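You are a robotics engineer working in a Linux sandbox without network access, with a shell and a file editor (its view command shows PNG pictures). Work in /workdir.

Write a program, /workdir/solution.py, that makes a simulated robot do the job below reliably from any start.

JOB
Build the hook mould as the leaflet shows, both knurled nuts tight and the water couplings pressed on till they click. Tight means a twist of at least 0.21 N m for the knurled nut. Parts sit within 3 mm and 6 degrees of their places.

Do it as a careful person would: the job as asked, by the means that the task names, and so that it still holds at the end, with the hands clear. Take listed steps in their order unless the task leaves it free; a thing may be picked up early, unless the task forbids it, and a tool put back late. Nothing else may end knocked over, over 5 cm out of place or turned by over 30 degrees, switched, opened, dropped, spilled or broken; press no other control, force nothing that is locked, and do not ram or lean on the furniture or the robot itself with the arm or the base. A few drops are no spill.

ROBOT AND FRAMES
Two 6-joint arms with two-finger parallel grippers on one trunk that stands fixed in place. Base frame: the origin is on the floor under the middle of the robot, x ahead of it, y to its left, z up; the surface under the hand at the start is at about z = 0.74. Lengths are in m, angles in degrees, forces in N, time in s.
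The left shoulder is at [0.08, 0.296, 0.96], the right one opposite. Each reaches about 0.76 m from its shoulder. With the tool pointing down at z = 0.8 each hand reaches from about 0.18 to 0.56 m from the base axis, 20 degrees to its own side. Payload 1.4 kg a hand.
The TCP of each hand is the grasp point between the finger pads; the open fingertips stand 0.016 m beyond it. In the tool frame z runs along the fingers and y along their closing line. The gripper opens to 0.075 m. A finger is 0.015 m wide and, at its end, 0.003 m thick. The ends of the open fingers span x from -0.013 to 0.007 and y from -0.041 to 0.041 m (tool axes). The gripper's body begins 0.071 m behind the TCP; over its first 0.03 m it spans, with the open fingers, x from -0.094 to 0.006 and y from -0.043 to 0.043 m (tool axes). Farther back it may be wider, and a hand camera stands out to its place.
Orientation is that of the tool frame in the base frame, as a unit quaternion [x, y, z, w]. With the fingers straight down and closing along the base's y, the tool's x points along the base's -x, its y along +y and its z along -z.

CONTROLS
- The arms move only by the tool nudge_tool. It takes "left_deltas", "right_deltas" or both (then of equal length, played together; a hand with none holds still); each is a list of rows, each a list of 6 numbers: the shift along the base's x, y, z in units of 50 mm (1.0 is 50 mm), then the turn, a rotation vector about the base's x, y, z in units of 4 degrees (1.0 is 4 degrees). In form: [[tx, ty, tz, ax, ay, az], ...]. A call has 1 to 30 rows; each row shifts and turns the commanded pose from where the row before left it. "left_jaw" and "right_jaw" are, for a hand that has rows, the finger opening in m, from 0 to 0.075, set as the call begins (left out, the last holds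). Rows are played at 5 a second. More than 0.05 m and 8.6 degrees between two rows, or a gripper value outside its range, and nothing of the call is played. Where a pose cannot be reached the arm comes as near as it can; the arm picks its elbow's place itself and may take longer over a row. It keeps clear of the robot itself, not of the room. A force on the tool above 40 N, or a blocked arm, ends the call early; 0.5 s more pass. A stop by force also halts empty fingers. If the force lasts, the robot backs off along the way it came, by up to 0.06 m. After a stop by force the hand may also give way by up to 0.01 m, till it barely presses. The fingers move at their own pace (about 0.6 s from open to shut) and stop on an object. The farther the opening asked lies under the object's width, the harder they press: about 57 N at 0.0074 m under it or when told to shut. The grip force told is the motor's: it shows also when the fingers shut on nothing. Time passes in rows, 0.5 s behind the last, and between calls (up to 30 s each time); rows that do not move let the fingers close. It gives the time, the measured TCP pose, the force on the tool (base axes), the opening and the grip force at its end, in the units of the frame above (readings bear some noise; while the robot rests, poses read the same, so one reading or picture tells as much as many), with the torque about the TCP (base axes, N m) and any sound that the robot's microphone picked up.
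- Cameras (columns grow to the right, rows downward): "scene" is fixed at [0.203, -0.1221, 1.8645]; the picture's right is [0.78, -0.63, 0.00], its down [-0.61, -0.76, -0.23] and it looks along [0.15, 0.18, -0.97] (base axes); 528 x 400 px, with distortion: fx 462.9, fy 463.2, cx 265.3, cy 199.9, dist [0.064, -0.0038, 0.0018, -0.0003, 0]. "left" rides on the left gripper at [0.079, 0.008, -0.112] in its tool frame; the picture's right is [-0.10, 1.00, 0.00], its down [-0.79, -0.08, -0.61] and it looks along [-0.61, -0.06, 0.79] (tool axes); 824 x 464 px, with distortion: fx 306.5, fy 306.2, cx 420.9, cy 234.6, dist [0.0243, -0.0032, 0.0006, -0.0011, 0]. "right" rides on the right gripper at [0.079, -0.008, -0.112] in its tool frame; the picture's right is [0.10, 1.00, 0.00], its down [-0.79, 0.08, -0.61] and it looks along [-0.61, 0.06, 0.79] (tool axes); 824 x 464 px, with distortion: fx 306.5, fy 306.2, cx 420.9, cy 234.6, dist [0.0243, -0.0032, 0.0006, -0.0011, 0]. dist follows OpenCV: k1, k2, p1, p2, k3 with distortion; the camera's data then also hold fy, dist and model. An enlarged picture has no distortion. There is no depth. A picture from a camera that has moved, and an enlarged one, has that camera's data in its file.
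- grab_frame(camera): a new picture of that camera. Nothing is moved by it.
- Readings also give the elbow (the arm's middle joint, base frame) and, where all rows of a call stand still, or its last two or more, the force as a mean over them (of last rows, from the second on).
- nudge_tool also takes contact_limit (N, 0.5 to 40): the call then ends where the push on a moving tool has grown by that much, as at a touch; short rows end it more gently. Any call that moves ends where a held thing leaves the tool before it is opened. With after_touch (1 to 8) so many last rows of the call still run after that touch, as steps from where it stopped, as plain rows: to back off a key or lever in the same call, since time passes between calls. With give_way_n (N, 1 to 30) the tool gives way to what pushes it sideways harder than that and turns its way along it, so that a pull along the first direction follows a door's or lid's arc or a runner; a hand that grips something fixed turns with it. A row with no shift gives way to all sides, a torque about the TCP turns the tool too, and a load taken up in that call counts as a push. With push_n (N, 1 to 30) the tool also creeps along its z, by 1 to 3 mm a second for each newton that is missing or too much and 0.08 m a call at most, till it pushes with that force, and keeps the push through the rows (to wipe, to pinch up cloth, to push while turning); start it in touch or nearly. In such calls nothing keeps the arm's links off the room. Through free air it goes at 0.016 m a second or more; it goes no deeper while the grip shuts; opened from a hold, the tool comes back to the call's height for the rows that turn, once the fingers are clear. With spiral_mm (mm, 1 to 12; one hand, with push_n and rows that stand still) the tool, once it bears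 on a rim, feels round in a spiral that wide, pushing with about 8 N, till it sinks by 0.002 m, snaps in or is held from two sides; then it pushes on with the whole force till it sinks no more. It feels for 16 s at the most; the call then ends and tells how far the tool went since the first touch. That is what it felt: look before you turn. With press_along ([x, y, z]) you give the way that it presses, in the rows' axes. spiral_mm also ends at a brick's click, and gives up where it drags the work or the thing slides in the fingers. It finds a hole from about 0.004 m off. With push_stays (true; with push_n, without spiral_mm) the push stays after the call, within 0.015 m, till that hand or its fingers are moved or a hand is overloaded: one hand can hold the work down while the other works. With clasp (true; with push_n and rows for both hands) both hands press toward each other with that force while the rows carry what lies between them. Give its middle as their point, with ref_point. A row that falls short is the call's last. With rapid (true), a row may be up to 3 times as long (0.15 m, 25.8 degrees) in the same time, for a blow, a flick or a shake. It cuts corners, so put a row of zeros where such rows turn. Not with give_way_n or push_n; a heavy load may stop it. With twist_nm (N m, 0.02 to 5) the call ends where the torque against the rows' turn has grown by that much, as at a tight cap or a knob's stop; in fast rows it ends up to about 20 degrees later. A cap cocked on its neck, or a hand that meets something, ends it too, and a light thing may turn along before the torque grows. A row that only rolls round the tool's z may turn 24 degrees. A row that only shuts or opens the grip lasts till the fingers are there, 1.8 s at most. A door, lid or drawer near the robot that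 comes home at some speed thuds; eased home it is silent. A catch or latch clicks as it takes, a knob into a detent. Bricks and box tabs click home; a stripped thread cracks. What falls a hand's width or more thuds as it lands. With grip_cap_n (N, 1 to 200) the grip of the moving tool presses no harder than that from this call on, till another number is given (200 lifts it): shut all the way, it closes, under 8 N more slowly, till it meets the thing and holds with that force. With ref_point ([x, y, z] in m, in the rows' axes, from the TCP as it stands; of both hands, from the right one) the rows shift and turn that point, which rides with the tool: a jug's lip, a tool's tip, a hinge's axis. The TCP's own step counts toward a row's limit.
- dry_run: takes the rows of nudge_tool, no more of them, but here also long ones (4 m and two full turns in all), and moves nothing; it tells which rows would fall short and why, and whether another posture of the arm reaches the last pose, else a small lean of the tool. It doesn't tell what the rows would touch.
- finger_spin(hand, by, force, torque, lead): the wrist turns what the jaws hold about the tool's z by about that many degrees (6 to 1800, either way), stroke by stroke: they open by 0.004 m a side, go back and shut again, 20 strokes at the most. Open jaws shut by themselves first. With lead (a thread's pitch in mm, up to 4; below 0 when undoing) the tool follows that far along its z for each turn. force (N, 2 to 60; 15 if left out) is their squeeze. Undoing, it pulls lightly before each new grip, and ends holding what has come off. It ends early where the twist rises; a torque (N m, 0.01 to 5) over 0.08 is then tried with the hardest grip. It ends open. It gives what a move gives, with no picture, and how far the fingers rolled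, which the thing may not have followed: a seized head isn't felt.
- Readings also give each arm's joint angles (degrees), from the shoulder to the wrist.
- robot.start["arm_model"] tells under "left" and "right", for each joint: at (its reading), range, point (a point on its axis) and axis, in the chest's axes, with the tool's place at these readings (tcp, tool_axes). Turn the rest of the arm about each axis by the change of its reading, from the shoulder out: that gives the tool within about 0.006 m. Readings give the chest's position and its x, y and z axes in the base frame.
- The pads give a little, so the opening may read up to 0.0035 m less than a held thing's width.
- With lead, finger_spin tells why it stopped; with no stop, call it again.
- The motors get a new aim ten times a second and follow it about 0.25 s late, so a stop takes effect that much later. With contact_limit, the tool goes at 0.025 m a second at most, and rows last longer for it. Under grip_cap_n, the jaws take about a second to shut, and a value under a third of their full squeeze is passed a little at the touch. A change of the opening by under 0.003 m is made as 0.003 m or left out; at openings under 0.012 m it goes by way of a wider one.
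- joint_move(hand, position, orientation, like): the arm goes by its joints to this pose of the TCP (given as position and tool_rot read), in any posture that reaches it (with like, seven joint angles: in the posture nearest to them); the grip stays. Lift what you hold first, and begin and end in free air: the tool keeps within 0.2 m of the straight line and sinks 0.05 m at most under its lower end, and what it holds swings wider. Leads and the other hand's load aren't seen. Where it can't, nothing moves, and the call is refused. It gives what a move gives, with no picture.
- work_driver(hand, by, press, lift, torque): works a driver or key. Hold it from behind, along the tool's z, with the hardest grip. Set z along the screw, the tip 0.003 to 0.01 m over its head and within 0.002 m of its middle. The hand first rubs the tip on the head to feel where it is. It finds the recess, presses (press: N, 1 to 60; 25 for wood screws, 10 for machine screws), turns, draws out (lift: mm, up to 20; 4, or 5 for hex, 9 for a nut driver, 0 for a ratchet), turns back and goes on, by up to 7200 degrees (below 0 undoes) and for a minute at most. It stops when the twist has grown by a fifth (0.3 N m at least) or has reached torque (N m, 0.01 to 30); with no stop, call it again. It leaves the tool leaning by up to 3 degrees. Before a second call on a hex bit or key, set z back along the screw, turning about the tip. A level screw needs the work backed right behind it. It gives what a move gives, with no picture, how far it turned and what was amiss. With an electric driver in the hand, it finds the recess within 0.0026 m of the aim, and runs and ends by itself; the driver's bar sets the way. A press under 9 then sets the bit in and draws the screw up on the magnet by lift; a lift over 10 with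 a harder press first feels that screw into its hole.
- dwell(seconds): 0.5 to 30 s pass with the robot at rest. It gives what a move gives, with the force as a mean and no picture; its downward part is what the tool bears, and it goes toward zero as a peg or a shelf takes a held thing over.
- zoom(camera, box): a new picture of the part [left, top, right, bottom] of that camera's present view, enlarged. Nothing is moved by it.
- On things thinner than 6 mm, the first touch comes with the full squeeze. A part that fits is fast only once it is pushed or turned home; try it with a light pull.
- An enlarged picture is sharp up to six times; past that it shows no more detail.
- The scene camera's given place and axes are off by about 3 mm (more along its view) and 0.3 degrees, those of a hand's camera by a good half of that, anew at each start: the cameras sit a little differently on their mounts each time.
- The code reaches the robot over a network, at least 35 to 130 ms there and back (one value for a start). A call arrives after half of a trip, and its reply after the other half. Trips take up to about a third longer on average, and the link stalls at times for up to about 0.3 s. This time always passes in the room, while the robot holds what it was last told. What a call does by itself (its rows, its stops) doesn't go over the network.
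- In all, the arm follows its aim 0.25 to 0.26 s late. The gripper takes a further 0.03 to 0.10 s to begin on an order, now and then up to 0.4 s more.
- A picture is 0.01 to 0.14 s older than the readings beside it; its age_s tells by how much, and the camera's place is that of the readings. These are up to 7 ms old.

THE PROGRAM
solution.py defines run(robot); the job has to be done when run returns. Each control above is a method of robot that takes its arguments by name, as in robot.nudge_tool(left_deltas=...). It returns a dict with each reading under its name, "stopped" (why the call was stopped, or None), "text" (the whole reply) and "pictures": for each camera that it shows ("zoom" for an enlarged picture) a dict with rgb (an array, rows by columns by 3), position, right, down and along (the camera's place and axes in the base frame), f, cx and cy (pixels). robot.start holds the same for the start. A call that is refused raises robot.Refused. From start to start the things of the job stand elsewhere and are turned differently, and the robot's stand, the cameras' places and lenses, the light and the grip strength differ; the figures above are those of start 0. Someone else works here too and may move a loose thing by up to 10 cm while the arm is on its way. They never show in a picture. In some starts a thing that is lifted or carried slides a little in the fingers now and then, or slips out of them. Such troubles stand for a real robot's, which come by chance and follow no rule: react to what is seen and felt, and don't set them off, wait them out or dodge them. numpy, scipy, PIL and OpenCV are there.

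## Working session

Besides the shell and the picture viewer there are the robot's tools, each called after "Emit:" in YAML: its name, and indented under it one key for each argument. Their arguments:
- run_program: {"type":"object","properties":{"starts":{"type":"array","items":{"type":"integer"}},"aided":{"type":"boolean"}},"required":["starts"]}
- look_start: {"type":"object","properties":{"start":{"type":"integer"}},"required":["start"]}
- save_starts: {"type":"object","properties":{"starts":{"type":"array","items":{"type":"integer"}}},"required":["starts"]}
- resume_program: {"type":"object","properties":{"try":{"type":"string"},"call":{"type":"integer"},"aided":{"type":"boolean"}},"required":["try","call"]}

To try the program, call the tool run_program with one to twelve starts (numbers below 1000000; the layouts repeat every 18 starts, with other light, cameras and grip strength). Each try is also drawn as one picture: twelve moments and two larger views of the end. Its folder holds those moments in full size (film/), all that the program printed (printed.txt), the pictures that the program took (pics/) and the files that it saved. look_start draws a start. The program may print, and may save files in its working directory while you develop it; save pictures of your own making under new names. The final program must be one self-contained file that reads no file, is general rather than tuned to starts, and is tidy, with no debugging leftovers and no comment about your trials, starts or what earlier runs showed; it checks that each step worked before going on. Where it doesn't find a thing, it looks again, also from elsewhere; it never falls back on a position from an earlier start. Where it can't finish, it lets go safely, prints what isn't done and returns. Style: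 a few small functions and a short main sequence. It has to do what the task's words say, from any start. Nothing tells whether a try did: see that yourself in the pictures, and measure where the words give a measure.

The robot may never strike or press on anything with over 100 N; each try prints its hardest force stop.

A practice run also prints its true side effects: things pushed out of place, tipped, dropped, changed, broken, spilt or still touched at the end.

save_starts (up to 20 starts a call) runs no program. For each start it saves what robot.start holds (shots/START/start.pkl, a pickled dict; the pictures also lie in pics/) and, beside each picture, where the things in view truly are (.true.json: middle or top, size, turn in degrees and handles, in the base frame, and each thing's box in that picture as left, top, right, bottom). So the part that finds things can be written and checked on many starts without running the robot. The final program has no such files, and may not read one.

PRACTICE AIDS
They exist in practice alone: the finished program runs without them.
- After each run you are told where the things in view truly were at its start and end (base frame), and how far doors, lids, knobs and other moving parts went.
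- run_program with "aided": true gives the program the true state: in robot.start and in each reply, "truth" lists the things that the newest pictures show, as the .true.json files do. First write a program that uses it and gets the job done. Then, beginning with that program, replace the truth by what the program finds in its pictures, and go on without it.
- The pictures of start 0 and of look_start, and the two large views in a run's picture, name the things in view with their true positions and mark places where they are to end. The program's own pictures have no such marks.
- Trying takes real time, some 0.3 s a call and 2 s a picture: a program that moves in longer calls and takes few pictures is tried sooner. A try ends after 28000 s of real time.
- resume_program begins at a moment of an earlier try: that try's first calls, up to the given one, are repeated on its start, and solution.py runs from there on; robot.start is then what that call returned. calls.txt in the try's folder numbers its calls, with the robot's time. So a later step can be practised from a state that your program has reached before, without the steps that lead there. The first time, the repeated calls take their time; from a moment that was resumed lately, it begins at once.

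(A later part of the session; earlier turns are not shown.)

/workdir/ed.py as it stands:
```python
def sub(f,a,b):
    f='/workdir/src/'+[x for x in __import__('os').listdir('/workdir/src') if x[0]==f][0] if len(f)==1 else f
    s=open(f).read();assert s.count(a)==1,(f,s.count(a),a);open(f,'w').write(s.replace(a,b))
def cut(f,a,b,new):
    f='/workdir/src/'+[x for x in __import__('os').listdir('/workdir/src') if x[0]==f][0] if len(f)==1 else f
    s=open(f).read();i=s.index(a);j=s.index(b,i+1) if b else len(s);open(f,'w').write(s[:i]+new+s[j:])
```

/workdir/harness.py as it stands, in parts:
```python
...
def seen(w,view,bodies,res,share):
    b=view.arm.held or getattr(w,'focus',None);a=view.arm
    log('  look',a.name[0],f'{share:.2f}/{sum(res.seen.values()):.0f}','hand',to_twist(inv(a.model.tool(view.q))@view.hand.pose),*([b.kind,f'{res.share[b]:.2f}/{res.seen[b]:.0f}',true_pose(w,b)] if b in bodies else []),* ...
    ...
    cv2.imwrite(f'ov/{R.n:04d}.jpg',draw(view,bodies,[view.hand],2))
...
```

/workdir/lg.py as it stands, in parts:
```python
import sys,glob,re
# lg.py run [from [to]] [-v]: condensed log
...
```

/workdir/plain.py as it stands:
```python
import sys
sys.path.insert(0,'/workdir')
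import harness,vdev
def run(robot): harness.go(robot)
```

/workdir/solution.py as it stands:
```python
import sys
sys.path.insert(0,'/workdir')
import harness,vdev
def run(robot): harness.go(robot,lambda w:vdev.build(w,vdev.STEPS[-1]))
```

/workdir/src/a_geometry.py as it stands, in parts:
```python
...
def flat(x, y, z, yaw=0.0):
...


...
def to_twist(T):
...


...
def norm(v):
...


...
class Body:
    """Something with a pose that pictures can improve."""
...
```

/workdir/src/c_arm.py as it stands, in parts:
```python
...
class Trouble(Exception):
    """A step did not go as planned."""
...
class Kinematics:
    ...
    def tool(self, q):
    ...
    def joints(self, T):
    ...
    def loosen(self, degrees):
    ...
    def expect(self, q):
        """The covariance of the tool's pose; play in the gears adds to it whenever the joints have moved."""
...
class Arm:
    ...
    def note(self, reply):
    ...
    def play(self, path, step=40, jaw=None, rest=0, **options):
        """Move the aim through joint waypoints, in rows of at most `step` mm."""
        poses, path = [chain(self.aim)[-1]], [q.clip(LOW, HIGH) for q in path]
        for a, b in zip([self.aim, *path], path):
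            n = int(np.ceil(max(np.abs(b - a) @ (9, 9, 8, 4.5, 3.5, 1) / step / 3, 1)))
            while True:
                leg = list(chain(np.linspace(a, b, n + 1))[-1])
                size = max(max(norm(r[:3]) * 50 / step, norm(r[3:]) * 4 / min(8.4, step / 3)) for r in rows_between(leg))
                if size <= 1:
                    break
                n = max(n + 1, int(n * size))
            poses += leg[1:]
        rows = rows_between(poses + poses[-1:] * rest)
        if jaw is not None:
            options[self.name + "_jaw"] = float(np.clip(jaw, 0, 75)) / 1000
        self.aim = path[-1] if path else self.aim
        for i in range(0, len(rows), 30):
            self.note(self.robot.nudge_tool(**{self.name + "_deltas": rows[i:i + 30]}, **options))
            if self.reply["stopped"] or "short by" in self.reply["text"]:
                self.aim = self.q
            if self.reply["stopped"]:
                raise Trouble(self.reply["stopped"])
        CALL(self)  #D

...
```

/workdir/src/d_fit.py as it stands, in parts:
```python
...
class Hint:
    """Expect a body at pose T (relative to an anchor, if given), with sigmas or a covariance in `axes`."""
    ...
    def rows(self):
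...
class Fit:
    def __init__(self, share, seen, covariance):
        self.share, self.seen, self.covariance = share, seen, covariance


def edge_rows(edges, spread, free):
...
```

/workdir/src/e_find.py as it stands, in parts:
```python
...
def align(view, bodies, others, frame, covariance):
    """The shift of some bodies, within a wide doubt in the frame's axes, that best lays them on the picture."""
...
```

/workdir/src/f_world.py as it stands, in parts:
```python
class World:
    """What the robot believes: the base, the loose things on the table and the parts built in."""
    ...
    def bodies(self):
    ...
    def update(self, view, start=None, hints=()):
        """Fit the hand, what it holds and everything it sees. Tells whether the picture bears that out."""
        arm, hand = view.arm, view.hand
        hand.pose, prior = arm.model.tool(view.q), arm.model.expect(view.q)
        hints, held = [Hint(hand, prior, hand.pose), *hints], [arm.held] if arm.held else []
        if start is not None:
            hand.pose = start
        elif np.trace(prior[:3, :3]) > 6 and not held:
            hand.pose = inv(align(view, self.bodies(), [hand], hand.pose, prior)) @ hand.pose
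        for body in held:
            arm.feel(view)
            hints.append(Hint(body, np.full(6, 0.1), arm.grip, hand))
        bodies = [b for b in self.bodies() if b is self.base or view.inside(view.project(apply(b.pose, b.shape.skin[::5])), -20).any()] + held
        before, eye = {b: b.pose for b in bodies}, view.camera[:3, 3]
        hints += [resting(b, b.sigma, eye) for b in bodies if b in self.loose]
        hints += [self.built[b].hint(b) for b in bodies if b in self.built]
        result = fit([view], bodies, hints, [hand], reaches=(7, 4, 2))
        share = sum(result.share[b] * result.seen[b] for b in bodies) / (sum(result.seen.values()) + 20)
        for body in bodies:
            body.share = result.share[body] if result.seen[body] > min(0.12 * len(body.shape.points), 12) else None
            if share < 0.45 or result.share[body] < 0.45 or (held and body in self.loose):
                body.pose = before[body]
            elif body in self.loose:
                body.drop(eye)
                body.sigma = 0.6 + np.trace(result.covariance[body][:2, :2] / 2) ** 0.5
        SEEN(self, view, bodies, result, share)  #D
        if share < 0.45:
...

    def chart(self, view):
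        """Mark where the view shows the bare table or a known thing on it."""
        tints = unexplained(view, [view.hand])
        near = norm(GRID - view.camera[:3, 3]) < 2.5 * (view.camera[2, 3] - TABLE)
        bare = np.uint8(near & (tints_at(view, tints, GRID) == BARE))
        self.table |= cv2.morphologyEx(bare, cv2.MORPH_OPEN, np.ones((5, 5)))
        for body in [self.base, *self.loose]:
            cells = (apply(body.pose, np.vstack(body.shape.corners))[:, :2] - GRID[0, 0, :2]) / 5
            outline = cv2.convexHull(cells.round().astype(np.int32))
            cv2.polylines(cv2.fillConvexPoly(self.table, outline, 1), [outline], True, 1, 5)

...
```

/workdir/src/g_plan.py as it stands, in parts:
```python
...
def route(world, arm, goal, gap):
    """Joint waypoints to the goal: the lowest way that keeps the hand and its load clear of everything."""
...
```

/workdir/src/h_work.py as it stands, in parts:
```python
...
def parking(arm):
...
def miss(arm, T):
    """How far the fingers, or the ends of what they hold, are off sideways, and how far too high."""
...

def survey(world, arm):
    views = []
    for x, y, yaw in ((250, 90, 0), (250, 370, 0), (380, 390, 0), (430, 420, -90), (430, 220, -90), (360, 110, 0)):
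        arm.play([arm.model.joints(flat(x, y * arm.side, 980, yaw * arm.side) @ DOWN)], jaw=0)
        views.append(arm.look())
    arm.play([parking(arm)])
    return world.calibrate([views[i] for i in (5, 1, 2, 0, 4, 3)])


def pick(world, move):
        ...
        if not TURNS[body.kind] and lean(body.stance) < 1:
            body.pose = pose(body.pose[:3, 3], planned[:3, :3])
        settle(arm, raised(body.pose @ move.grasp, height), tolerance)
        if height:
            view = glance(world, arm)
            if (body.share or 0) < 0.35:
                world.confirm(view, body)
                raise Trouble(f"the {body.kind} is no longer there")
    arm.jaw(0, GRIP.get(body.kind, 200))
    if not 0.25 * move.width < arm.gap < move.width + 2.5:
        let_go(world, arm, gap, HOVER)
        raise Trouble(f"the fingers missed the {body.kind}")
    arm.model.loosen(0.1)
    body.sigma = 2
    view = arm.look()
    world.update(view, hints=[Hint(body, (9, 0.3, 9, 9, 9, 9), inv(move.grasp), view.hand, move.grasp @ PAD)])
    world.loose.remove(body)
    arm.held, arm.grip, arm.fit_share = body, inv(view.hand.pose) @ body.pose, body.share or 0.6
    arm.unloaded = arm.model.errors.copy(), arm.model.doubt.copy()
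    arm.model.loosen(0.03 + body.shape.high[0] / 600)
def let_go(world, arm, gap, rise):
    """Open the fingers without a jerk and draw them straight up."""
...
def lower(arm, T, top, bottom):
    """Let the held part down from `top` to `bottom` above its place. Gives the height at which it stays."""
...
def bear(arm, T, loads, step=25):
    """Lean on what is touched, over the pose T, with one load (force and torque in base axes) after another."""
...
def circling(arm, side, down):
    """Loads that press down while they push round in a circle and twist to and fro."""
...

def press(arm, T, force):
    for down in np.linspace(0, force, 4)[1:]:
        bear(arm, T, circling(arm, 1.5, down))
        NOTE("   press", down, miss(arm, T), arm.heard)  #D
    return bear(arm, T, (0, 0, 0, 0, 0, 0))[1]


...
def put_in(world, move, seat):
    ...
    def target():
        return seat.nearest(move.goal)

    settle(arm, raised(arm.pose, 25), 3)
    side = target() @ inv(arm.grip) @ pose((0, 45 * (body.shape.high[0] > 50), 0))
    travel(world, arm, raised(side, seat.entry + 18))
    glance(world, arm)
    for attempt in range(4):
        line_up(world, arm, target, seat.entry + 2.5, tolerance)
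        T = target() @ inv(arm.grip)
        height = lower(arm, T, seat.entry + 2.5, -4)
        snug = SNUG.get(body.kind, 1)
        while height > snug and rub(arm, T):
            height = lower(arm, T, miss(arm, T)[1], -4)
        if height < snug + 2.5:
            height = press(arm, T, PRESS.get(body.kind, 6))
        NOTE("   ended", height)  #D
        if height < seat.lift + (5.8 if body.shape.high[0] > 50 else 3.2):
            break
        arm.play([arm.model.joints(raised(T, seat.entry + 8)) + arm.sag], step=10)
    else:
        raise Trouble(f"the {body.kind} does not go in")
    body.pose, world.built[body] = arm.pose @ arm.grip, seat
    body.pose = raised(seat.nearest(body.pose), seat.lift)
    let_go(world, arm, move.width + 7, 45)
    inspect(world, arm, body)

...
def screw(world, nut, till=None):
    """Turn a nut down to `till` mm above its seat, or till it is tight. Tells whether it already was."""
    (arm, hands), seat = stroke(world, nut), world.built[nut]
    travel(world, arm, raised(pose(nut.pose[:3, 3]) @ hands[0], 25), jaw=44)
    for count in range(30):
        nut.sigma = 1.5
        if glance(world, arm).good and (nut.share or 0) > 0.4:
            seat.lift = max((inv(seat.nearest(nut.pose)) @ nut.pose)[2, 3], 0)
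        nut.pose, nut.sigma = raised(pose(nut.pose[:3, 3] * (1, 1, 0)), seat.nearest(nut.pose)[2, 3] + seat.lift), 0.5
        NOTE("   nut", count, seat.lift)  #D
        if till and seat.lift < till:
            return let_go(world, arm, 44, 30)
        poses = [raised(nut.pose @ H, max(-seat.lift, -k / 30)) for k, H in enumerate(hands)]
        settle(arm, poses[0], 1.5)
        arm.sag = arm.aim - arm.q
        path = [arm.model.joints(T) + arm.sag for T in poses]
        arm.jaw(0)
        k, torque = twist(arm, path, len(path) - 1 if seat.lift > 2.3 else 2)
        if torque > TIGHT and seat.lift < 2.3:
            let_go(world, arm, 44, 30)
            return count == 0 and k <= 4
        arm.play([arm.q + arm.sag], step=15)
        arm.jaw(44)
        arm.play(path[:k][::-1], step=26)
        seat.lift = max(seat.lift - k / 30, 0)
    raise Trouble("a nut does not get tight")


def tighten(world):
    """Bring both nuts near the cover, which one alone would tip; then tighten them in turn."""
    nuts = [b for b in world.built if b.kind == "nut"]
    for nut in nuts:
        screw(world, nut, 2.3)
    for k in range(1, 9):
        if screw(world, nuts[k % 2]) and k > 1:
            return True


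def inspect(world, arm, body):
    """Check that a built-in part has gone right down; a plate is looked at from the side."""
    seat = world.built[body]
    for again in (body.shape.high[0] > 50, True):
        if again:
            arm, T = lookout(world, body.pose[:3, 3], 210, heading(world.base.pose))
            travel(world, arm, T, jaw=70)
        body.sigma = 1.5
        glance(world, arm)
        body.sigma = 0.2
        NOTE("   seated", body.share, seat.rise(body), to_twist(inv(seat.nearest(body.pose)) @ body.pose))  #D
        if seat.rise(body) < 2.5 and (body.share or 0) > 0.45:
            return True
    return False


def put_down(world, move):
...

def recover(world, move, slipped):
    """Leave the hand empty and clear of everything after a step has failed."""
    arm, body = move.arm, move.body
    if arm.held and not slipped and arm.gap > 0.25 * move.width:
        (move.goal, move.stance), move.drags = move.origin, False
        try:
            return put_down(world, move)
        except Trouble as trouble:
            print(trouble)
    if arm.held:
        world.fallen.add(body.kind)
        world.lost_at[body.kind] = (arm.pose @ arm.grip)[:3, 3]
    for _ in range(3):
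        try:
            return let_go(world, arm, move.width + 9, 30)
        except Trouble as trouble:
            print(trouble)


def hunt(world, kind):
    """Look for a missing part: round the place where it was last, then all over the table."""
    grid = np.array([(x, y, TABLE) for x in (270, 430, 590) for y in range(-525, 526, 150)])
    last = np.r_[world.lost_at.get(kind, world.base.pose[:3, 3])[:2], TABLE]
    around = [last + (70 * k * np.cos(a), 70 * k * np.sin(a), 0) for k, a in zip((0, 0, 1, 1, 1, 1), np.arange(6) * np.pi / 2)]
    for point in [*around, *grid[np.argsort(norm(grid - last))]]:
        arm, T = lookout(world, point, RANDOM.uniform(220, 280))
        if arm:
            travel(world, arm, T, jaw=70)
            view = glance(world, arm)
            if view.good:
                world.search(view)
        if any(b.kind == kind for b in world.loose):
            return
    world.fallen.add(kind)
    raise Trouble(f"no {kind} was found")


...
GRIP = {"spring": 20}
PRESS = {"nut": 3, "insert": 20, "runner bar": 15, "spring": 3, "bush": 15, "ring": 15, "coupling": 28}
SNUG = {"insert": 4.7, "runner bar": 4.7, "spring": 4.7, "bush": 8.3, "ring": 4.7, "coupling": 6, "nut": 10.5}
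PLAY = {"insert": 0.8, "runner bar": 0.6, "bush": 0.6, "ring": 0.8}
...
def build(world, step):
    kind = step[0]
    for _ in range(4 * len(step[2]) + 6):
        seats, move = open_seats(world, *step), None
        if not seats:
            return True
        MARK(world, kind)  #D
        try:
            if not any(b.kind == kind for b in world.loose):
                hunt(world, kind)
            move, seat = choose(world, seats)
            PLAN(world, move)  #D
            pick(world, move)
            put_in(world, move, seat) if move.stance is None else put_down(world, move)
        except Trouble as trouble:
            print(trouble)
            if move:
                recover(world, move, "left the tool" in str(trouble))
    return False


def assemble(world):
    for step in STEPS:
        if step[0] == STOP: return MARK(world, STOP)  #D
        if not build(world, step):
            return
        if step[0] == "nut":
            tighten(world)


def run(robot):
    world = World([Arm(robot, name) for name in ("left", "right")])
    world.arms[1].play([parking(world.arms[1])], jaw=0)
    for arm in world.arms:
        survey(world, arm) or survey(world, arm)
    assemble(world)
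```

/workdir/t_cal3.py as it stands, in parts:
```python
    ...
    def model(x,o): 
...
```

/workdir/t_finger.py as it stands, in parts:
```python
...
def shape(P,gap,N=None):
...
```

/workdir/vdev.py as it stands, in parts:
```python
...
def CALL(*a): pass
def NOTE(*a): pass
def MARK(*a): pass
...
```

```bash
cd /workdir && python - <<'E'
from ed import *
sub('f','''        hand.pose, prior = arm.model.tool(view.q), arm.model.expect(view.q)
        hints, held = [Hint(hand, prior, hand.pose), *hints], [arm.held] if arm.held else []
        if start is not None:
            hand.pose = start
        elif np.trace(prior[:3, :3]) > 6 and not held:
            hand.pose = inv(align(view, self.bodies(), [hand], hand.pose, prior)) @ hand.pose
        for body in held:
''','''        expected, prior, held = arm.model.tool(view.q), arm.model.expect(view.q), [arm.held] if arm.held else []
        hand.pose = expected if start is None else start
        if start is None and np.trace(prior[:3, :3]) > 6 and not held:
            hand.pose = inv(align(view, self.bodies(), [hand], hand.pose, prior)) @ hand.pose
        if start is None and self.astray(view, Hint(hand, prior, expected)):
            arm.model.loosen(0.5)
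            prior = arm.model.expect(view.q)
        hints = [Hint(hand, prior, expected), *hints]
        for body in held:
''')
sub('f','''    def chart(self, view):''','''    def astray(self, view, hint):
        """Does the mould fit much better with the hand some way off its expected pose? Then it is put there."""
        arm, hand, mould, found = view.arm, view.hand, [self.base, *self.built], []
        others = [hand, *self.loose] + [Body(b.kind, hand.pose @ arm.grip) for b in [arm.held] if b]
        start, wide = hand.pose, np.array([3, 3, 3, 0.7, 0.7, 0.7])
        for hint in (hint, Hint(hand, wide, start)):
            hand.pose = inv(align(view, mould, others, start, np.diag(wide) ** 2)) @ start if found else start
            result = fit([view], mould, [hint], others, (5, 2))
            found.append(result.overall)
            if found[0] > 0.55 or sum(result.seen.values()) < 120:
                break
        if len(found) > 1: NOTE("   astray", *found, to_twist(inv(start) @ hand.pose))  #D
        if found[-1] < max(found[0] + 0.1, 0.5):
            hand.pose = start
        return hand.pose is not start

    def chart(self, view):''')
sub('f','''        share = sum(result.share[b] * result.seen[b] for b in bodies) / (sum(result.seen.values()) + 20)
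''','''        share = result.overall
''')
sub('d','''        self.share, self.seen, self.covariance = share, seen, covariance
''','''        self.share, self.seen, self.covariance = share, seen, covariance
        self.overall = sum(share[b] * seen[b] for b in share) / (sum(seen.values()) + 12)
''')
sub('h','''    for down in np.linspace(0, force, 4)[1:]:
        bear(arm, T, circling(arm, 1.5, down))
        NOTE("   press", down, miss(arm, T), arm.heard)  #D
''','''    """Press the held part home, ever harder, till it clicks or the force is reached."""
    arm.heard = ""
    for down in np.linspace(0, force, 4 + (force > 20))[1:]:
        bear(arm, T, circling(arm, 1.5, down))
        NOTE("   press", down, miss(arm, T), arm.heard)  #D
        if clicked(arm):
            break
''')
sub('h','''def press(arm, T, force):''','''def clicked(arm):
    return "snap" in arm.heard or "click" in arm.heard


def press(arm, T, force):''')
sub('h','''        if height < seat.lift + (5.8 if body.shape.high[0] > 50 else 3.2):
''','''        if clicked(arm) if body.kind == "coupling" else height < seat.lift + (5.8 if body.shape.high[0] > 50 else 3.2):
''')
sub('h','''    """Press the held part home, ever harder, till it clicks or the force is reached."""
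    arm.heard = ""
''','''    """Press the held part home, ever harder, till it clicks or the force is reached."""
''')
sub('h','''        T = target() @ inv(arm.grip)
        height = lower(''','''        T, arm.heard = target() @ inv(arm.grip), ""
        height = lower(''')
sub('h','"coupling": 28}','"coupling": 30}')
sub('h','"coupling": 6,','"coupling": 6.5,')
sub('h','''    arm.jaw(0, GRIP.get(body.kind, 200))
''','''    if miss(arm, body.pose @ move.grasp)[0] > 4 or miss(arm, body.pose @ move.grasp)[1] > 5:
        raise Trouble(f"the fingers do not get round the {body.kind}")
    arm.jaw(0, GRIP.get(body.kind, 200))
''')
sub('h','''        let_go(world, arm, gap, HOVER)
        raise Trouble(f"the fingers missed''','''        raise Trouble(f"the fingers missed''')
cut('h','def tighten(','def inspect(','''def tighten(world):
    """Bring both nuts near the cover, which one alone would tip; then tighten them in turn till both stay tight."""
    nuts, near, tight = [b for b in world.built if b.kind == "nut"], set(), 0
    for _ in range(12):
        try:
            screw(world, nuts[0], None if len(near) == 2 else 2.3)
            near.add(nuts[0])
        except Trouble as trouble:
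            print(trouble)
        nuts.reverse()


''')
cut('h','def tighten(','def inspect(','''def tighten(world):
    """Bring both nuts near the cover, which one alone would tip; then tighten them in turn till both stay tight."""
    nuts, turns = [b for b in world.built if b.kind == "nut"], 0
    for _ in range(12):
        try:
            if screw(world, nuts[turns % 2], 2.3 if turns < 2 else None) and turns > 2:
                return True
            turns += 1
        except Trouble as trouble:
            print(trouble)
            clear_hands(world)
    return False


''')
sub('h','''    for count in range(30):
        nut.sigma = 1.5''','''    for count in range(16):
        nut.sigma = 1.5''')
cut('h','def recover(','def hunt(','''def clear_hands(world):
    """Open the fingers of the hand at work and lift it."""
    for arm in [a for a in world.arms if norm(a.aim - parking(a)) > 1] * 3:
        try:
            return let_go(world, arm, max(arm.gap + 10, 30), 30)
        except Trouble as trouble:
            print(trouble)


def recover(world, move, slipped):
    """Leave the hand empty and clear of everything after a step has failed."""
    arm, body = move.arm, move.body
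    if not slipped:
        world.failures.append((arm, move.origin[0] @ move.grasp))
    if arm.held and not slipped and arm.gap > 0.25 * move.width:
        (move.goal, move.stance), move.drags = move.origin, False
        try:
            return put_down(world, move)
        except Trouble as trouble:
            print(trouble)
    if arm.held:
        world.fallen.add(body.kind)
        world.lost_at[body.kind] = (arm.pose @ arm.grip)[:3, 3]
    clear_hands(world)


''')
sub('h','''            put_in(world, move, seat) if move.stance is None else put_down(world, move)
''','''            put_in(world, move, seat) if move.stance is None else put_down(world, move)
            world.failures.clear()
''')
cut('h','def assemble(',None,'''def assemble(world):
    """Do the leaflet's steps in their order. Gives what is left undone."""
    undone = []
    for k, step in enumerate(STEPS):
        if step[0] == STOP: return MARK(world, STOP)  #D
        if not build(world, step):
            return undone + [f"the {later[0]}" for later in STEPS[k:]]
        if step[0] == "nut" and not tighten(world):
            undone.append("tightening the nuts")
    return undone


def withdraw(world):
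    for arm in world.arms:
        try:
            arm.play(route(world, arm, parking(arm), arm.gap) if world.base else [parking(arm)])
        except Trouble as trouble:
            print(trouble)


def run(robot):
    world = World([Arm(robot, name) for name in ("left", "right")])
    withdraw(world)
    if all(any(survey(world, arm, attempt) for attempt in range(4)) for arm in world.arms):
        undone = assemble(world)
    else:
        undone = ["everything, as the mould base was not found"]
    withdraw(world)
    print("Not done: " + ", ".join(undone) if undone else "The mould is built.")
''')
sub('h','''def survey(world, arm):
    views = []
''','''def survey(world, arm, attempt):
    """Look over the arm's side of the table, each attempt from slightly different places."""
    views = []
''')
sub('h','''        arm.play([arm.model.joints(flat(x, y * arm.side, 980, yaw * arm.side) @ DOWN)], jaw=0)
''','''        arm.play([arm.model.joints(flat(x + 10 * attempt, (y - 35 * attempt) * arm.side, 980, yaw * arm.side) @ DOWN)], jaw=0)
''')
sub('c','''            self.note(self.robot.nudge_tool(**{self.name + "_deltas": rows[i:i + 30]}, **options))
''','''            try:
                self.note(self.robot.nudge_tool(**{self.name + "_deltas": rows[i:i + 30]}, **options))
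            except self.robot.Refused as refusal:
                self.reply["stopped"] = str(refusal)
''')
E
cat > build.py <<'E'
import glob,re,sys
s='\n\n'.join(open(f).read().strip('\n')+'\n' for f in sorted(glob.glob('/workdir/src/*.py')))
s=''.join(l for l in s.splitlines(True) if not l.rstrip().endswith('#D'))
open('/workdir/'+(sys.argv[1] if len(sys.argv)>1 else 'solution.py'),'w').write(s)
print(len(s.splitlines()),'lines; longest',max(map(len,s.splitlines())))
E
python build.py final.py && python -m pyflakes final.py 2>&1 | head; cp plain.py solution.py; rm -rf runs/01[4-9]* runs/02[0-4]* runs/02[6-9]* runs/03[0-2]*; df -h . | tail -1
```

```text
1592 lines; longest 142
python3.13: No module named pyflakes
/dev/vda        252G  3.3G   78G   5% /
```

```bash
cd /workdir && python - <<'E'
from ed import *
cut('c','        self.aim = path[-1] if path else self.aim\n','        CALL(self)','''        short = False
        for i in range(0, len(rows), 30):
            try:
                self.note(self.robot.nudge_tool(**{self.name + "_deltas": rows[i:i + 30]}, **options))
                stopped, short = self.reply["stopped"], short or "short by" in self.reply["text"]
            except self.robot.Refused as refusal:
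                stopped = str(refusal)
            if stopped:
                self.aim = self.q
                raise Trouble(stopped)
        self.aim = self.q if short else [self.aim, *path][-1]
''')
E
```

```text
(no output)
```

Emit:
run_program:
  starts: [19,20,21,23,25,28]
  aided: true

```text
start 19: the program ran to its end; ended at 737 s after 492 calls; force stops 1, the hardest at 42 N; side effects: none; picture: runs/038_start19/film.png
truly, at the start (base frame, m): mould base middle [0.439, -0.015, 0.789], turned -95.0 degrees; spacer block middle [0.4, 0.449, 0.755], turned -134.0 degrees; return spring middle [0.412, 0.286, 0.75], turned -44.0 degrees; spacer block middle [0.439, -0.194, 0.755], turned 106.0 degrees; return spring middle [0.677, -0.195, 0.75], turned 56.0 degrees; ejector plate middle [0.55, 0.011, 0.767], turned 92.0 degrees; pocket plate middle [0.633, 0.108, 0.748], turned 92.0 degrees; cavity insert middle [0.72, 0.298, 0.748], turned 53.0 degrees; cavity insert middle [0.547, 0.162, 0.748], turned 167.0 degrees; cavity insert middle [0.325, 0.07, 0.748], turned -134.0 degrees; cavity insert middle [0.403, -0.33, 0.748], turned -70.0 degrees; runner bar middle [0.662, -0.092, 0.748], turned -29.0 degrees; cover plate middle [0.569, -0.216, 0.751], turned -88.0 degrees; sprue bush middle [0.287, -0.17, 0.755], turned 112.0 degrees; locating ring middle [0.322, -0.352, 0.745], turned 91.0 degrees; knurled nut middle [0.655, 0.338, 0.747], turned -168.0 degrees
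truly, at the end (base frame, m): mould base middle [0.439, -0.015, 0.789], turned -95.0 degrees; spacer block middle [0.448, 0.09, 0.771], turned -95.0 degrees; return spring middle [0.444, 0.033, 0.776], turned -74.0 degrees; spacer block middle [0.43, -0.121, 0.771], turned 85.0 degrees; return spring middle [0.677, -0.195, 0.75], turned 56.0 degrees; ejector plate middle [0.439, -0.015, 0.783], turned 85.0 degrees; pocket plate middle [0.633, 0.108, 0.748], turned 92.0 degrees; cavity insert middle [0.72, 0.298, 0.748], turned 53.0 degrees; cavity insert middle [0.547, 0.162, 0.748], turned 167.0 degrees; cavity insert middle [0.325, 0.07, 0.748], turned -134.0 degrees; cavity insert middle [0.403, -0.33, 0.748], turned -70.0 degrees; runner bar middle [0.662, -0.092, 0.748], turned -29.0 degrees; cover plate middle [0.569, -0.216, 0.751], turned -88.0 degrees; sprue bush middle [0.287, -0.17, 0.755], turned 112.0 degrees; locating ring middle [0.322, -0.352, 0.745], turned 91.0 degrees; knurled nut middle [0.655, 0.338, 0.747], turned -168.0 degrees
265 stopped in row 1 (left hand): the arm was blocked (hand on something outside); the commanded pose is now the measured one
282 the spring is not where it was
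421 stopped in row 1 (left hand): the force on the tool passed its limit at 42 N (the readings are from after the stop); the commanded pose is now the measured one
436 the spring is not where it was
487 the spring is not where it was
490 there is no way to take the spring
490 there is no way to take the spring
490 there is no way to take the spring
490 there is no way to take the spring
490 there is no way to take the spring
490 there is no way to take the spring
490 there is no way to take the spring
490 there is no way to take the spring
492 Not done: the spring, the pocket plate, the insert, the runner bar, the cover plate, the nut, the bush, the ring, the coupling

start 20: the program ran to its end; ended at 5229 s after 3542 calls; force stops 0; side effects: none; picture: runs/038_start20/film.png
truly, at the start (base frame, m): mould base middle [0.494, -0.086, 0.789], turned -92.0 degrees; spacer block middle [0.441, 0.172, 0.755], turned 136.0 degrees; return spring middle [0.38, 0.16, 0.75], turned 101.0 degrees; spacer block middle [0.481, -0.282, 0.755], turned -169.0 degrees; return spring middle [0.268, -0.12, 0.75], turned 162.0 degrees; ejector plate middle [0.611, -0.041, 0.767], turned -70.0 degrees; pocket plate middle [0.544, 0.192, 0.748], turned -94.0 degrees; cavity insert middle [0.349, 0.215, 0.748], turned 140.0 degrees; cavity insert middle [0.393, 0.023, 0.748], turned 107.0 degrees; cavity insert middle [0.393, -0.387, 0.748], turned -82.0 degrees; cavity insert middle [0.321, -0.387, 0.748], turned 16.0 degrees; runner bar middle [0.413, -0.294, 0.748], turned 110.0 degrees; cover plate middle [0.611, -0.372, 0.751], turned 177.0 degrees; sprue bush middle [0.323, 0.135, 0.755], turned -86.0 degrees; locating ring middle [0.605, -0.482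, 0.745], turned -89.0 degrees; knurled nut middle [0.6, 0.385, 0.747], turned 159.0 degrees
truly, at the end (base frame, m): mould base middle [0.514, -0.084, 0.789], turned -102.0 degrees; spacer block middle [0.535, 0.021, 0.771], turned 78.0 degrees; return spring middle [0.523, -0.035, 0.776], turned 114.0 degrees; spacer block middle [0.492, -0.187, 0.771], turned -102.0 degrees; ejector plate middle [0.514, -0.083, 0.783], turned -102.0 degrees; pocket plate middle [0.514, -0.083, 0.794], turned 78.0 degrees; cavity insert middle [0.528, -0.015, 0.804], turned 78.0 degrees; cavity insert middle [0.52, -0.055, 0.804], turned 78.0 degrees; cover plate middle [0.513, -0.084, 0.823], turned -102.0 degrees; sprue bush middle [0.458, -0.101, 0.755], turned -123.0 degrees; locating ring middle [0.499, -0.085, 0.829], turned -51.0 degrees; knurled nut middle [0.535, 0.02, 0.832], turned 63.0 degrees; water coupling middle [0.3, 0.07, 0.756], turned 68.0 degrees; knurled nut middle [0.492, -0.187, 0.831], turned -79.0 degrees; water coupling middle [0.502, -0.141, 0.841], turned -148.0 degrees
743 stopped in row 2 (left hand): the arm was blocked (hand on something outside); the commanded pose is now the measured one
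915 stopped in row 3 (left hand): the arm was blocked (hand on something outside); the commanded pose is now the measured one
947 stopped in row 2 (left hand): the arm was blocked (hand on something outside); the commanded pose is now the measured one
1178 a nut does not get tight
1413 a nut does not get tight
1654 a nut does not get tight
1891 a nut does not get tight
2126 a nut does not get tight
2360 a nut does not get tight
2467 the bush does not go in
2574 the bush does not go in
2701 the bush does not go in
2813 the bush does not go in
2913 the bush does not go in
3221 stopped in row 5 (right hand): the arm was blocked; the commanded pose is now the measured one
3265 stopped in row 12 (right hand): the arm was blocked; the commanded pose is now the measured one
3285 the coupling is no longer there
3319 stopped in row 6 (right hand): the arm was blocked; the commanded pose is now the measured one
3379 stopped in row 9 (right hand): the arm was blocked; the commanded pose is now the measured one
3396 the coupling is not where it was
3424 stopped in row 5 (right hand): the arm was blocked; the commanded pose is now the measured one
3471 stopped in row 10 (right hand): the arm was blocked; the commanded pose is now the measured one
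3486 the coupling is not where it was
3519 stopped in row 5 (right hand): the arm was blocked; the commanded pose is now the measured one
3537 the coupling is not where it was
3542 Not done: tightening the nuts, the coupling

start 21: the program ran to its end; ended at 2163 s after 1352 calls; force stops 0; side effects: none; picture: runs/038_start21/film.png
truly, at the start (base frame, m): mould base middle [0.346, -0.063, 0.789], turned -93.0 degrees; spacer block middle [0.378, 0.405, 0.755], turned -50.0 degrees; return spring middle [0.226, -0.025, 0.75], turned -40.0 degrees; spacer block middle [0.316, -0.241, 0.755], turned -109.0 degrees; return spring middle [0.198, -0.141, 0.75], turned -174.0 degrees; ejector plate middle [0.484, -0.079, 0.767], turned -86.0 degrees; pocket plate middle [0.461, 0.182, 0.748], turned -90.0 degrees; cavity insert middle [0.219, 0.074, 0.748], turned 150.0 degrees; cavity insert middle [0.335, 0.155, 0.748], turned 140.0 degrees; cavity insert middle [0.198, -0.204, 0.748], turned 162.0 degrees; cavity insert middle [0.355, -0.415, 0.748], turned -79.0 degrees; runner bar middle [0.39, 0.145, 0.748], turned -170.0 degrees; cover plate middle [0.496, -0.317, 0.751], turned -99.0 degrees; sprue bush middle [0.548, -0.083, 0.755], turned 26.0 degrees; locating ring middle [0.394, -0.334, 0.745], turned -133.0 degrees; knurled nut middle [0.554, 0.189, 0.747], turned 167.0 degrees
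truly, at the end (base frame, m): mould base middle [0.347, -0.063, 0.789], turned -94.0 degrees; spacer block middle [0.353, 0.043, 0.771], turned -94.0 degrees; spacer block middle [0.34, -0.169, 0.771], turned -93.0 degrees; ejector plate middle [0.347, -0.063, 0.783], turned -94.0 degrees; pocket plate middle [0.347, -0.062, 0.794], turned -94.0 degrees; cavity insert middle [0.343, -0.131, 0.804], turned -94.0 degrees; cavity insert middle [0.351, 0.006, 0.804], turned 87.0 degrees; cavity insert middle [0.345, -0.091, 0.804], turned -94.0 degrees; cavity insert middle [0.349, -0.033, 0.804], turned 86.0 degrees; cover plate middle [0.347, -0.063, 0.823], turned -94.0 degrees; sprue bush middle [0.347, -0.062, 0.828], turned -13.0 degrees; locating ring middle [0.348, -0.062, 0.829], turned -122.0 degrees; knurled nut middle [0.353, 0.043, 0.831], turned 143.0 degrees; water coupling middle [0.351, -0.004, 0.841], turned -7.0 degrees; knurled nut middle [0.34, -0.169, 0.831], turned 101.0 degrees; water coupling middle [0.343, -0.12, 0.84], turned 73.0 degrees
202 the spring is no longer there
213 the spring is no longer there
524 the insert is no longer there
586 the insert is no longer there
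599 the insert is no longer there
611 the insert is no longer there
622 the insert is no longer there
633 the insert is no longer there
1352 The mould is built.

start 23: the program ran to its end; ended at 1814 s after 1163 calls; force stops 0; side effects: none; picture: runs/038_start23/film.png
truly, at the start (base frame, m): mould base middle [0.344, 0.041, 0.789], turned -82.0 degrees; spacer block middle [0.21, 0.303, 0.755], turned 100.0 degrees; return spring middle [0.226, 0.238, 0.75], turned -128.0 degrees; spacer block middle [0.474, -0.043, 0.755], turned -65.0 degrees; return spring middle [0.245, -0.397, 0.75], turned 147.0 degrees; ejector plate middle [0.481, 0.097, 0.767], turned -94.0 degrees; pocket plate middle [0.378, 0.475, 0.748], turned -93.0 degrees; cavity insert middle [0.235, 0.421, 0.748], turned 7.0 degrees; cavity insert middle [0.452, 0.253, 0.748], turned 92.0 degrees; cavity insert middle [0.195, -0.092, 0.748], turned -119.0 degrees; cavity insert middle [0.341, -0.247, 0.748], turned -103.0 degrees; runner bar middle [0.342, 0.242, 0.748], turned -151.0 degrees; cover plate middle [0.512, -0.303, 0.751], turned -123.0 degrees; sprue bush middle [0.413, -0.138, 0.755], turned 96.0 degrees; locating ring middle [0.222, -0.242, 0.745], turned 65.0 degrees; knurled nut middle [0.498, 0.331, 0.747], turned 36.0 degrees
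truly, at the end (base frame, m): mould base middle [0.344, 0.041, 0.789], turned -83.0 degrees; spacer block middle [0.33, 0.146, 0.771], turned 97.0 degrees; spacer block middle [0.358, -0.065, 0.771], turned -82.0 degrees; ejector plate middle [0.343, 0.041, 0.783], turned -82.0 degrees; pocket plate middle [0.343, 0.041, 0.794], turned 97.0 degrees; cover plate middle [0.343, 0.041, 0.823], turned -83.0 degrees; sprue bush middle [0.343, 0.041, 0.827], turned -18.0 degrees; locating ring middle [0.343, 0.041, 0.829], turned -41.0 degrees; knurled nut middle [0.33, 0.146, 0.831], turned -5.0 degrees; water coupling middle [0.22, 0.186, 0.749], turned -48.0 degrees; knurled nut middle [0.357, -0.064, 0.831], turned 117.0 degrees; water coupling middle [0.336, 0.099, 0.84], turned -64.0 degrees
953 the bush is not where it was
1071 the coupling is not where it was
1161 there is no way to take the coupling
1161 there is no way to take the coupling
1161 there is no way to take the coupling
1161 there is no way to take the coupling
1161 there is no way to take the coupling
1161 there is no way to take the coupling
1161 there is no way to take the coupling
1161 there is no way to take the coupling
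1161 there is no way to take the coupling
1161 there is no way to take the coupling
1163 Not done: the coupling

start 25: the program ran to its end; ended at 2020 s after 1277 calls; force stops 1, the hardest at 40 N; side effects: mould cover is still touched; picture: runs/038_start25/film.png
truly, at the start (base frame, m): mould base middle [0.447, 0.007, 0.789], turned -97.0 degrees; spacer block middle [0.298, 0.403, 0.755], turned 41.0 degrees; return spring middle [0.617, 0.189, 0.75], turned -67.0 degrees; spacer block middle [0.449, -0.183, 0.755], turned -154.0 degrees; return spring middle [0.337, -0.296, 0.75], turned -68.0 degrees; ejector plate middle [0.519, 0.257, 0.767], turned 87.0 degrees; pocket plate middle [0.467, 0.499, 0.748], turned -171.0 degrees; cavity insert middle [0.376, 0.236, 0.748], turned -39.0 degrees; cavity insert middle [0.352, 0.08, 0.748], turned 91.0 degrees; cavity insert middle [0.293, -0.088, 0.748], turned -114.0 degrees; cavity insert middle [0.546, 0.062, 0.748], turned 5.0 degrees; runner bar middle [0.636, -0.095, 0.748], turned -99.0 degrees; cover plate middle [0.613, -0.252, 0.751], turned -82.0 degrees; sprue bush middle [0.291, -0.234, 0.755], turned 30.0 degrees; locating ring middle [0.365, -0.428, 0.745], turned 50.0 degrees; knurled nut middle [0.632, 0.413, 0.747], turned 31.0 degrees
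truly, at the end (base frame, m): mould base middle [0.446, 0.008, 0.789], turned -97.0 degrees; spacer block middle [0.458, 0.113, 0.771], turned 83.0 degrees; spacer block middle [0.434, -0.097, 0.771], turned -96.0 degrees; ejector plate middle [0.446, 0.008, 0.783], turned 83.0 degrees; pocket plate middle [0.447, 0.008, 0.794], turned 83.0 degrees; cover plate middle [0.447, 0.008, 0.823], turned -97.0 degrees; sprue bush middle [0.446, 0.008, 0.827], turned -120.0 degrees; locating ring middle [0.446, 0.008, 0.829], turned -170.0 degrees; knurled nut middle [0.459, 0.113, 0.831], turned -128.0 degrees; water coupling middle [0.453, 0.065, 0.841], turned -172.0 degrees; knurled nut middle [0.434, -0.097, 0.831], turned 14.0 degrees; water coupling middle [0.44, -0.05, 0.84], turned 93.0 degrees; bush holder middle [0.35, 0.0, 0.749], turned -90.0 degrees; leaflet middle [0.796, -0.004, 0.873], turned -94.0 degrees
518 the cover plate is not where it was
882 the bush is no longer there
891 the bush is not where it was
971 no bush was found
996 the bush is not where it was
1007 the bush is not where it was
1276 stopped in row 4 (left hand): the force on the tool passed its limit at 40 N (the readings are from after the stop); the commanded pose is now the measured one
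1277 The mould is built.

start 28: the program ran to its end; ended at 1749 s after 840 calls; force stops 0; side effects: none; picture: runs/038_start28/film.png
truly, at the start (base frame, m): mould base middle [0.513, -0.039, 0.789], turned -87.0 degrees; spacer block middle [0.409, 0.226, 0.755], turned -177.0 degrees; return spring middle [0.428, 0.106, 0.75], turned -174.0 degrees; spacer block middle [0.621, -0.402, 0.755], turned 88.0 degrees; return spring middle [0.686, 0.0, 0.75], turned -7.0 degrees; ejector plate middle [0.626, -0.09, 0.767], turned -92.0 degrees; pocket plate middle [0.628, 0.254, 0.748], turned -106.0 degrees; cavity insert middle [0.349, 0.028, 0.748], turned 71.0 degrees; cavity insert middle [0.516, 0.15, 0.748], turned -14.0 degrees; cavity insert middle [0.383, -0.271, 0.748], turned -49.0 degrees; cavity insert middle [0.502, -0.435, 0.748], turned -109.0 degrees; runner bar middle [0.339, 0.192, 0.748], turned -13.0 degrees; cover plate middle [0.395, -0.471, 0.751], turned 88.0 degrees; sprue bush middle [0.409, 0.039, 0.755], turned -5.0 degrees; locating ring middle [0.575, -0.475, 0.745], turned -167.0 degrees; knurled nut middle [0.526, 0.381, 0.747], turned 140.0 degrees
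truly, at the end (base frame, m): mould base middle [0.513, -0.039, 0.789], turned -87.0 degrees; spacer block middle [0.508, 0.067, 0.771], turned -88.0 degrees; return spring middle [0.428, 0.106, 0.75], turned -174.0 degrees; spacer block middle [0.517, -0.145, 0.771], turned 93.0 degrees; return spring middle [0.686, 0.0, 0.75], turned -7.0 degrees; ejector plate middle [0.513, -0.03, 0.783], turned -162.0 degrees; pocket plate middle [0.628, 0.254, 0.748], turned -106.0 degrees; cavity insert middle [0.349, 0.028, 0.748], turned 71.0 degrees; cavity insert middle [0.516, 0.15, 0.748], turned -14.0 degrees; cavity insert middle [0.383, -0.271, 0.748], turned -49.0 degrees; cavity insert middle [0.502, -0.435, 0.748], turned -109.0 degrees; runner bar middle [0.339, 0.192, 0.748], turned -13.0 degrees; cover plate middle [0.395, -0.471, 0.751], turned 88.0 degrees; sprue bush middle [0.409, 0.039, 0.755], turned -5.0 degrees; locating ring middle [0.575, -0.475, 0.745], turned -167.0 degrees; knurled nut middle [0.526, 0.381, 0.747], turned 140.0 degrees
152 stopped in row 8 (right hand): the held thing left the tool; the commanded pose is now the measured one
232 no ejector plate was found
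306 no ejector plate was found
382 no ejector plate was found
460 no ejector plate was found
534 no ejector plate was found
610 no ejector plate was found
686 no ejector plate was found
762 no ejector plate was found
838 no ejector plate was found
840 Not done: the ejector plate, the spring, the pocket plate, the insert, the runner bar, the cover plate, the nut, the bush, the ring, the coupling
```

```bash
cd /workdir; python st.py 038 12
```

```text
== 038_start19 L1 490 MARK spring t=723 cpu=53 492 END cpu 53.85 rubs 57 short 2 stage 1
   ejector plate | 148 ended 30.27
   ejector plate | 214 ended 5.56
   spring | 265 stopped in row 1 (left hand): the arm was blocked (hand on something outside)
   spring | 282 the spring is not where it was
   spring | 361 ended 8.30
   spring | 401 ended 16.75
   spring | 421 stopped in row 1 (left hand): the force on the tool passed its limit at 42 N
   spring | 436 the spring is not where it was
   spring | 487 the spring is not where it was
   spring | 490 there is no way to take the spring
   spring | 490 there is no way to take the spring
   spring | 490 there is no way to take the spring
== 038_start20 L2 3534 MARK coupling t=5206 cpu=267 3542 END cpu 268.98 rubs 119 short 1 stage 3
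   nut | 624 ended 7.89
   nut | 665 ended 7.80
   nut | 743 stopped in row 2 (left hand): the arm was blocked (hand on something outside)
   nut | 915 stopped in row 3 (left hand): the arm was blocked (hand on something outside)
   nut | 947 stopped in row 2 (left hand): the arm was blocked (hand on something outside)
   nut | 1178 a nut does not get tight
   nut | 1413 a nut does not get tight
   nut | 1654 a nut does not get tight
   nut | 1891 a nut does not get tight
   nut | 2126 a nut does not get tight
   nut | 2360 a nut does not get tight
   bush | 2395 ended 12.23
== 038_start21 L3 1315 MARK coupling t=2108 cpu=147 1352 END cpu 150.93 rubs 42 short 0 stage 6
   spring | 202 the spring is no longer there
   spring | 213 the spring is no longer there
   spring | 268 ended 14.52
   spring | 324 ended 12.89
   spring | 354 ended 16.94
   insert | 474 seated 0.49 8.26 (0.2 0.0 4.2 0.2 -12.9 0.3)
   insert | 524 the insert is no longer there
   insert | 586 the insert is no longer there
   insert | 599 the insert is no longer there
   insert | 611 the insert is no longer there
   insert | 622 the insert is no longer there
   insert | 633 the insert is no longer there
== 038_start23 L5 1161 MARK coupling t=1794 cpu=125 1163 END cpu 126.73 rubs 33 short 0 stage 5
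   runner bar | 528 ended 4.57
   nut | 660 ended 7.43
   nut | 689 ended 9.44
   bush | 953 the bush is not where it was
   ring | 1043 ended 3.51
   coupling | 1071 the coupling is not where it was
   coupling | 1161 there is no way to take the coupling
   coupling | 1161 there is no way to take the coupling
   coupling | 1161 there is no way to take the coupling
   coupling | 1161 there is no way to take the coupling
   coupling | 1161 there is no way to take the coupling
   coupling | 1161 there is no way to take the coupling
== 038_start25 L7 1225 MARK coupling t=1939 cpu=160 1277 END cpu 163.88 rubs 18 short 0 stage 10
   cover plate | 518 the cover plate is not where it was
   nut | 606 ended 8.38
   nut | 640 ended 8.49
   bush | 882 the bush is no longer there
   bush | 891 the bush is not where it was
   bush | 971 no bush was found
   bush | 996 the bush is not where it was
   bush | 1007 the bush is not where it was
   coupling | 1276 stopped in row 4 (left hand): the force on the tool passed its limit at 40 N
   coupling | 1277 The mould is built.
== 038_start28 L10 762 MARK ejector plate t=1566 cpu=165 840 END cpu 182.52 rubs 1 short 0 stage 0
   ejector plate | 152 stopped in row 8 (right hand): the held thing left the tool
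   ejector plate | 232 no ejector plate was found
   ejector plate | 306 no ejector plate was found
   ejector plate | 382 no ejector plate was found
   ejector plate | 460 no ejector plate was found
   ejector plate | 534 no ejector plate was found
   ejector plate | 610 no ejector plate was found
   ejector plate | 686 no ejector plate was found
   ejector plate | 762 no ejector plate was found
   ejector plate | 838 no ejector plate was found
   ejector plate | 840 Not done: the ejector plate, the spring, the pocket plate, the insert, the runner bar, the cover plate, the nut, the bush, the
```

```bash
cd /workdir; for d in runs/038_*; do echo $d $(stat -c %y $d/solution.py $d/ov/$(ls $d/ov | head -1) $d/log.txt | cut -c12-19) $(tail -1 $d/log.txt); done
```

```text
runs/038_start19 00:49:14 00:49:45 01:02:43 492 END cpu 53.85
runs/038_start20 00:49:04 00:49:47 02:59:52 3542 END cpu 268.98
runs/038_start21 00:49:05 00:49:35 01:41:10 1352 END cpu 150.93
runs/038_start23 00:49:04 00:49:35 01:36:25 1163 END cpu 126.73
runs/038_start25 00:49:14 00:49:47 01:35:24 1277 END cpu 163.88
runs/038_start28 00:49:05 00:49:48 01:07:36 840 END cpu 182.52
```

```bash
cd /workdir && python lg.py 038_start19 100 492 | cut -c1-190 | grep -v " rub " | head -90
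```

```text
102 ended 0.25
106 seated 0.81 0.52 (-0.0 0.7 0.1 -0.6 -0.3 -0.1)
106 MARK ejector plate t=145 cpu=18
106 PLAN left ejector plate (521.8 18.3) cost 5.50 w 53 tilt 30 to (409.8 -1.0) tilt 30
125 astray 0.10 0.57 (14.1 2.4 3.2 -0.1 1.0 0.3)
125 look l 0.68/1177 hand (12.7 1.9 3.3 -0.2 1.7 0.3) ejector plate 0.52/282 true(-0.6 0.8 -3.4 -0.7 8.3)
130 astray 0.12 0.50 (-14.9 -5.5 -0.9 0.6 -0.8 -0.3)
135 astray 0.37 0.62 (-1.6 1.4 -0.2 -0.8 0.4 -0.6)
135 look l 0.64/1120 hand (-1.5 1.7 -0.3 -0.6 0.1 -0.5) ejector plate 0.54/283 true(0.8 0.2 -3.5 -1.9 8.0)
148 ended 30.27
214 ended 5.56
220 seated 0.77 0.99 (0.5 -0.4 0.6 -0.8 0.0 -0.1)
220 MARK spring t=344 cpu=23
220 PLAN left spring (402.5 300.0) cost 1.73 w 15.60 tilt 10 to (402.5 -49.4) tilt 10
236 astray 0.24 0.43 (-13.9 -11.1 11.9 1.4 -1.2 0.2)
236 look l 0.20/1105 hand (-1.4 -0.2 -0.2 0.2 0.1 -0.1) spring 0.65/53 true(-13.3 18.9 -20.2 0.0 -2.7) base:0.42 spacer:0.16 spacer:0.09 ejector plate:0.20 insert:0.06 wooden block:0.04 nut:
244 astray 0.47 0.72 (-0.4 -5.1 2.4 -0.3 0.7 0.1)
252 astray 0.38 0.77 (1.5 -3.9 1.2 0.5 0.2 0.1)
265 ! nudge_tool stopped in row 1 (left hand): the arm was blocked (hand on something outside); the commanded pose is now the measured one
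265 PRINT stopped in row 1 (left hand): the arm was blocked (hand on something outside); the commanded pose is now the measured one
268 ! nudge_tool None left hand out of reach, approached as far as the arm can: row 19 (row 19: joint 4 at its end (1 is at the shoulder); short by 0.011 m and 8.0 degrees)
269 ! nudge_tool None left hand out of reach, approached as far as the arm can: row 1 (row 1: joint 4 at its end (1 is at the shoulder); short by 0.004 m and 3.0 degrees)
270 astray 0.23 0.75 (-5.6 -7.3 -3.0 1.3 -0.6 0.1)
280 MARK spring t=416 cpu=28
280 PLAN left spring (290.6 401.1) cost 1.93 w 15.60 tilt 10 to (402.5 -49.4) tilt 10
282 look l 0.64/310 hand (0.5 -0.8 -0.1 0.1 0.0 0.3) spring 0.29/39 true(108.8 -100.8 0.6 0.0 0.0) spring:0.29
282 PRINT the spring is not where it was
285 MARK spring t=424 cpu=29
285 PLAN left spring (399.7 302.8) cost 1.89 w 15.60 tilt 10 to (402.5 -49.4) tilt 10
301 astray 0.09 0.78 (-5.2 -10.9 8.8 1.5 0.1 0.1)
307 astray 0.23 0.75 (2.4 5.9 -5.2 -1.1 0.4 -0.1)
361 ended 8.30
401 ended 16.75
410 astray 0.40 0.72 (3.5 -3.3 -0.9 0.1 0.1 -0.4)
421 ! nudge_tool stopped in row 1 (left hand): the force on the tool passed its limit at 42 N (the readings are from after the stop); the commanded pose is now the measured one
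421 PRINT stopped in row 1 (left hand): the force on the tool passed its limit at 42 N (the readings are from after the stop); the commanded pose is now the measured one
425 look l 0.45/703 hand (-1.2 3.0 -1.4 -0.1 -0.1 0.0) spring 0.63/53 true(1.7 -7.5 -1.1 0.0 -0.7) pocket plate:0.36 coupling:0.38
434 look l 0.70/680 hand (0.2 -0.6 -0.3 0.1 0.0 -0.3) spring 0.18/45 true(2.7 -10.0 0.6 0.0 0.0) base:0.39 spring:0.18
434 MARK spring t=650 cpu=36
434 PLAN left spring (400.3 302.0) cost 1.81 w 15.60 tilt 10 to (417.1 47.5) tilt 10
436 look l 0.73/667 hand (0.7 -1.2 -0.3 0.0 0.1 0.1) spring 0.10/43 true(2.7 -10.0 0.6 0.0 0.0) spring:0.10
436 PRINT the spring is not where it was
439 MARK spring t=661 cpu=38
439 PLAN left spring (404.3 292.2) cost 1.80 w 15.60 tilt 10 to (417.1 47.5) tilt 10
454 astray 0.48 0.68 (2.5 -1.5 1.9 0.2 0.5 -0.3)
481 ended -0.24
485 astray 0.47 0.73 (4.2 -0.5 0.9 -0.3 0.5 -0.6)
485 seated 0.70 0.21 (0.2 0.2 -0.1 0.5 1.4 -0.0)
485 MARK spring t=713 cpu=43
485 PLAN left spring (298.6 402.5) cost 9.34 w 15.60 tilt 0 to (303.1 401.3) stage 90>90 tilt 0
487 astray 0.34 0.68 (-3.2 -4.3 -0.2 0.5 -0.4 0.3)
487 look l 0.69/624 hand (-1.8 -3.2 -1.8 0.5 -0.3 0.3) spring 0.51/39 true(127.1 -354.0 28.2 0.0 -90.0)
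487 PRINT the spring is not where it was
490 MARK spring t=723 cpu=45
490 PRINT there is no way to take the spring
490 MARK spring t=723 cpu=46
490 PRINT there is no way to take the spring
490 MARK spring t=723 cpu=47
490 PRINT there is no way to take the spring
490 MARK spring t=723 cpu=48
490 PRINT there is no way to take the spring
490 MARK spring t=723 cpu=50
490 PRINT there is no way to take the spring
490 MARK spring t=723 cpu=51
490 PRINT there is no way to take the spring
490 MARK spring t=723 cpu=52
490 PRINT there is no way to take the spring
490 MARK spring t=723 cpu=53
490 PRINT there is no way to take the spring
492 PRINT Not done: the spring, the pocket plate, the insert, the runner bar, the cover plate, the nut, the bush, the ring, the coupling
492 END cpu 53.85
```

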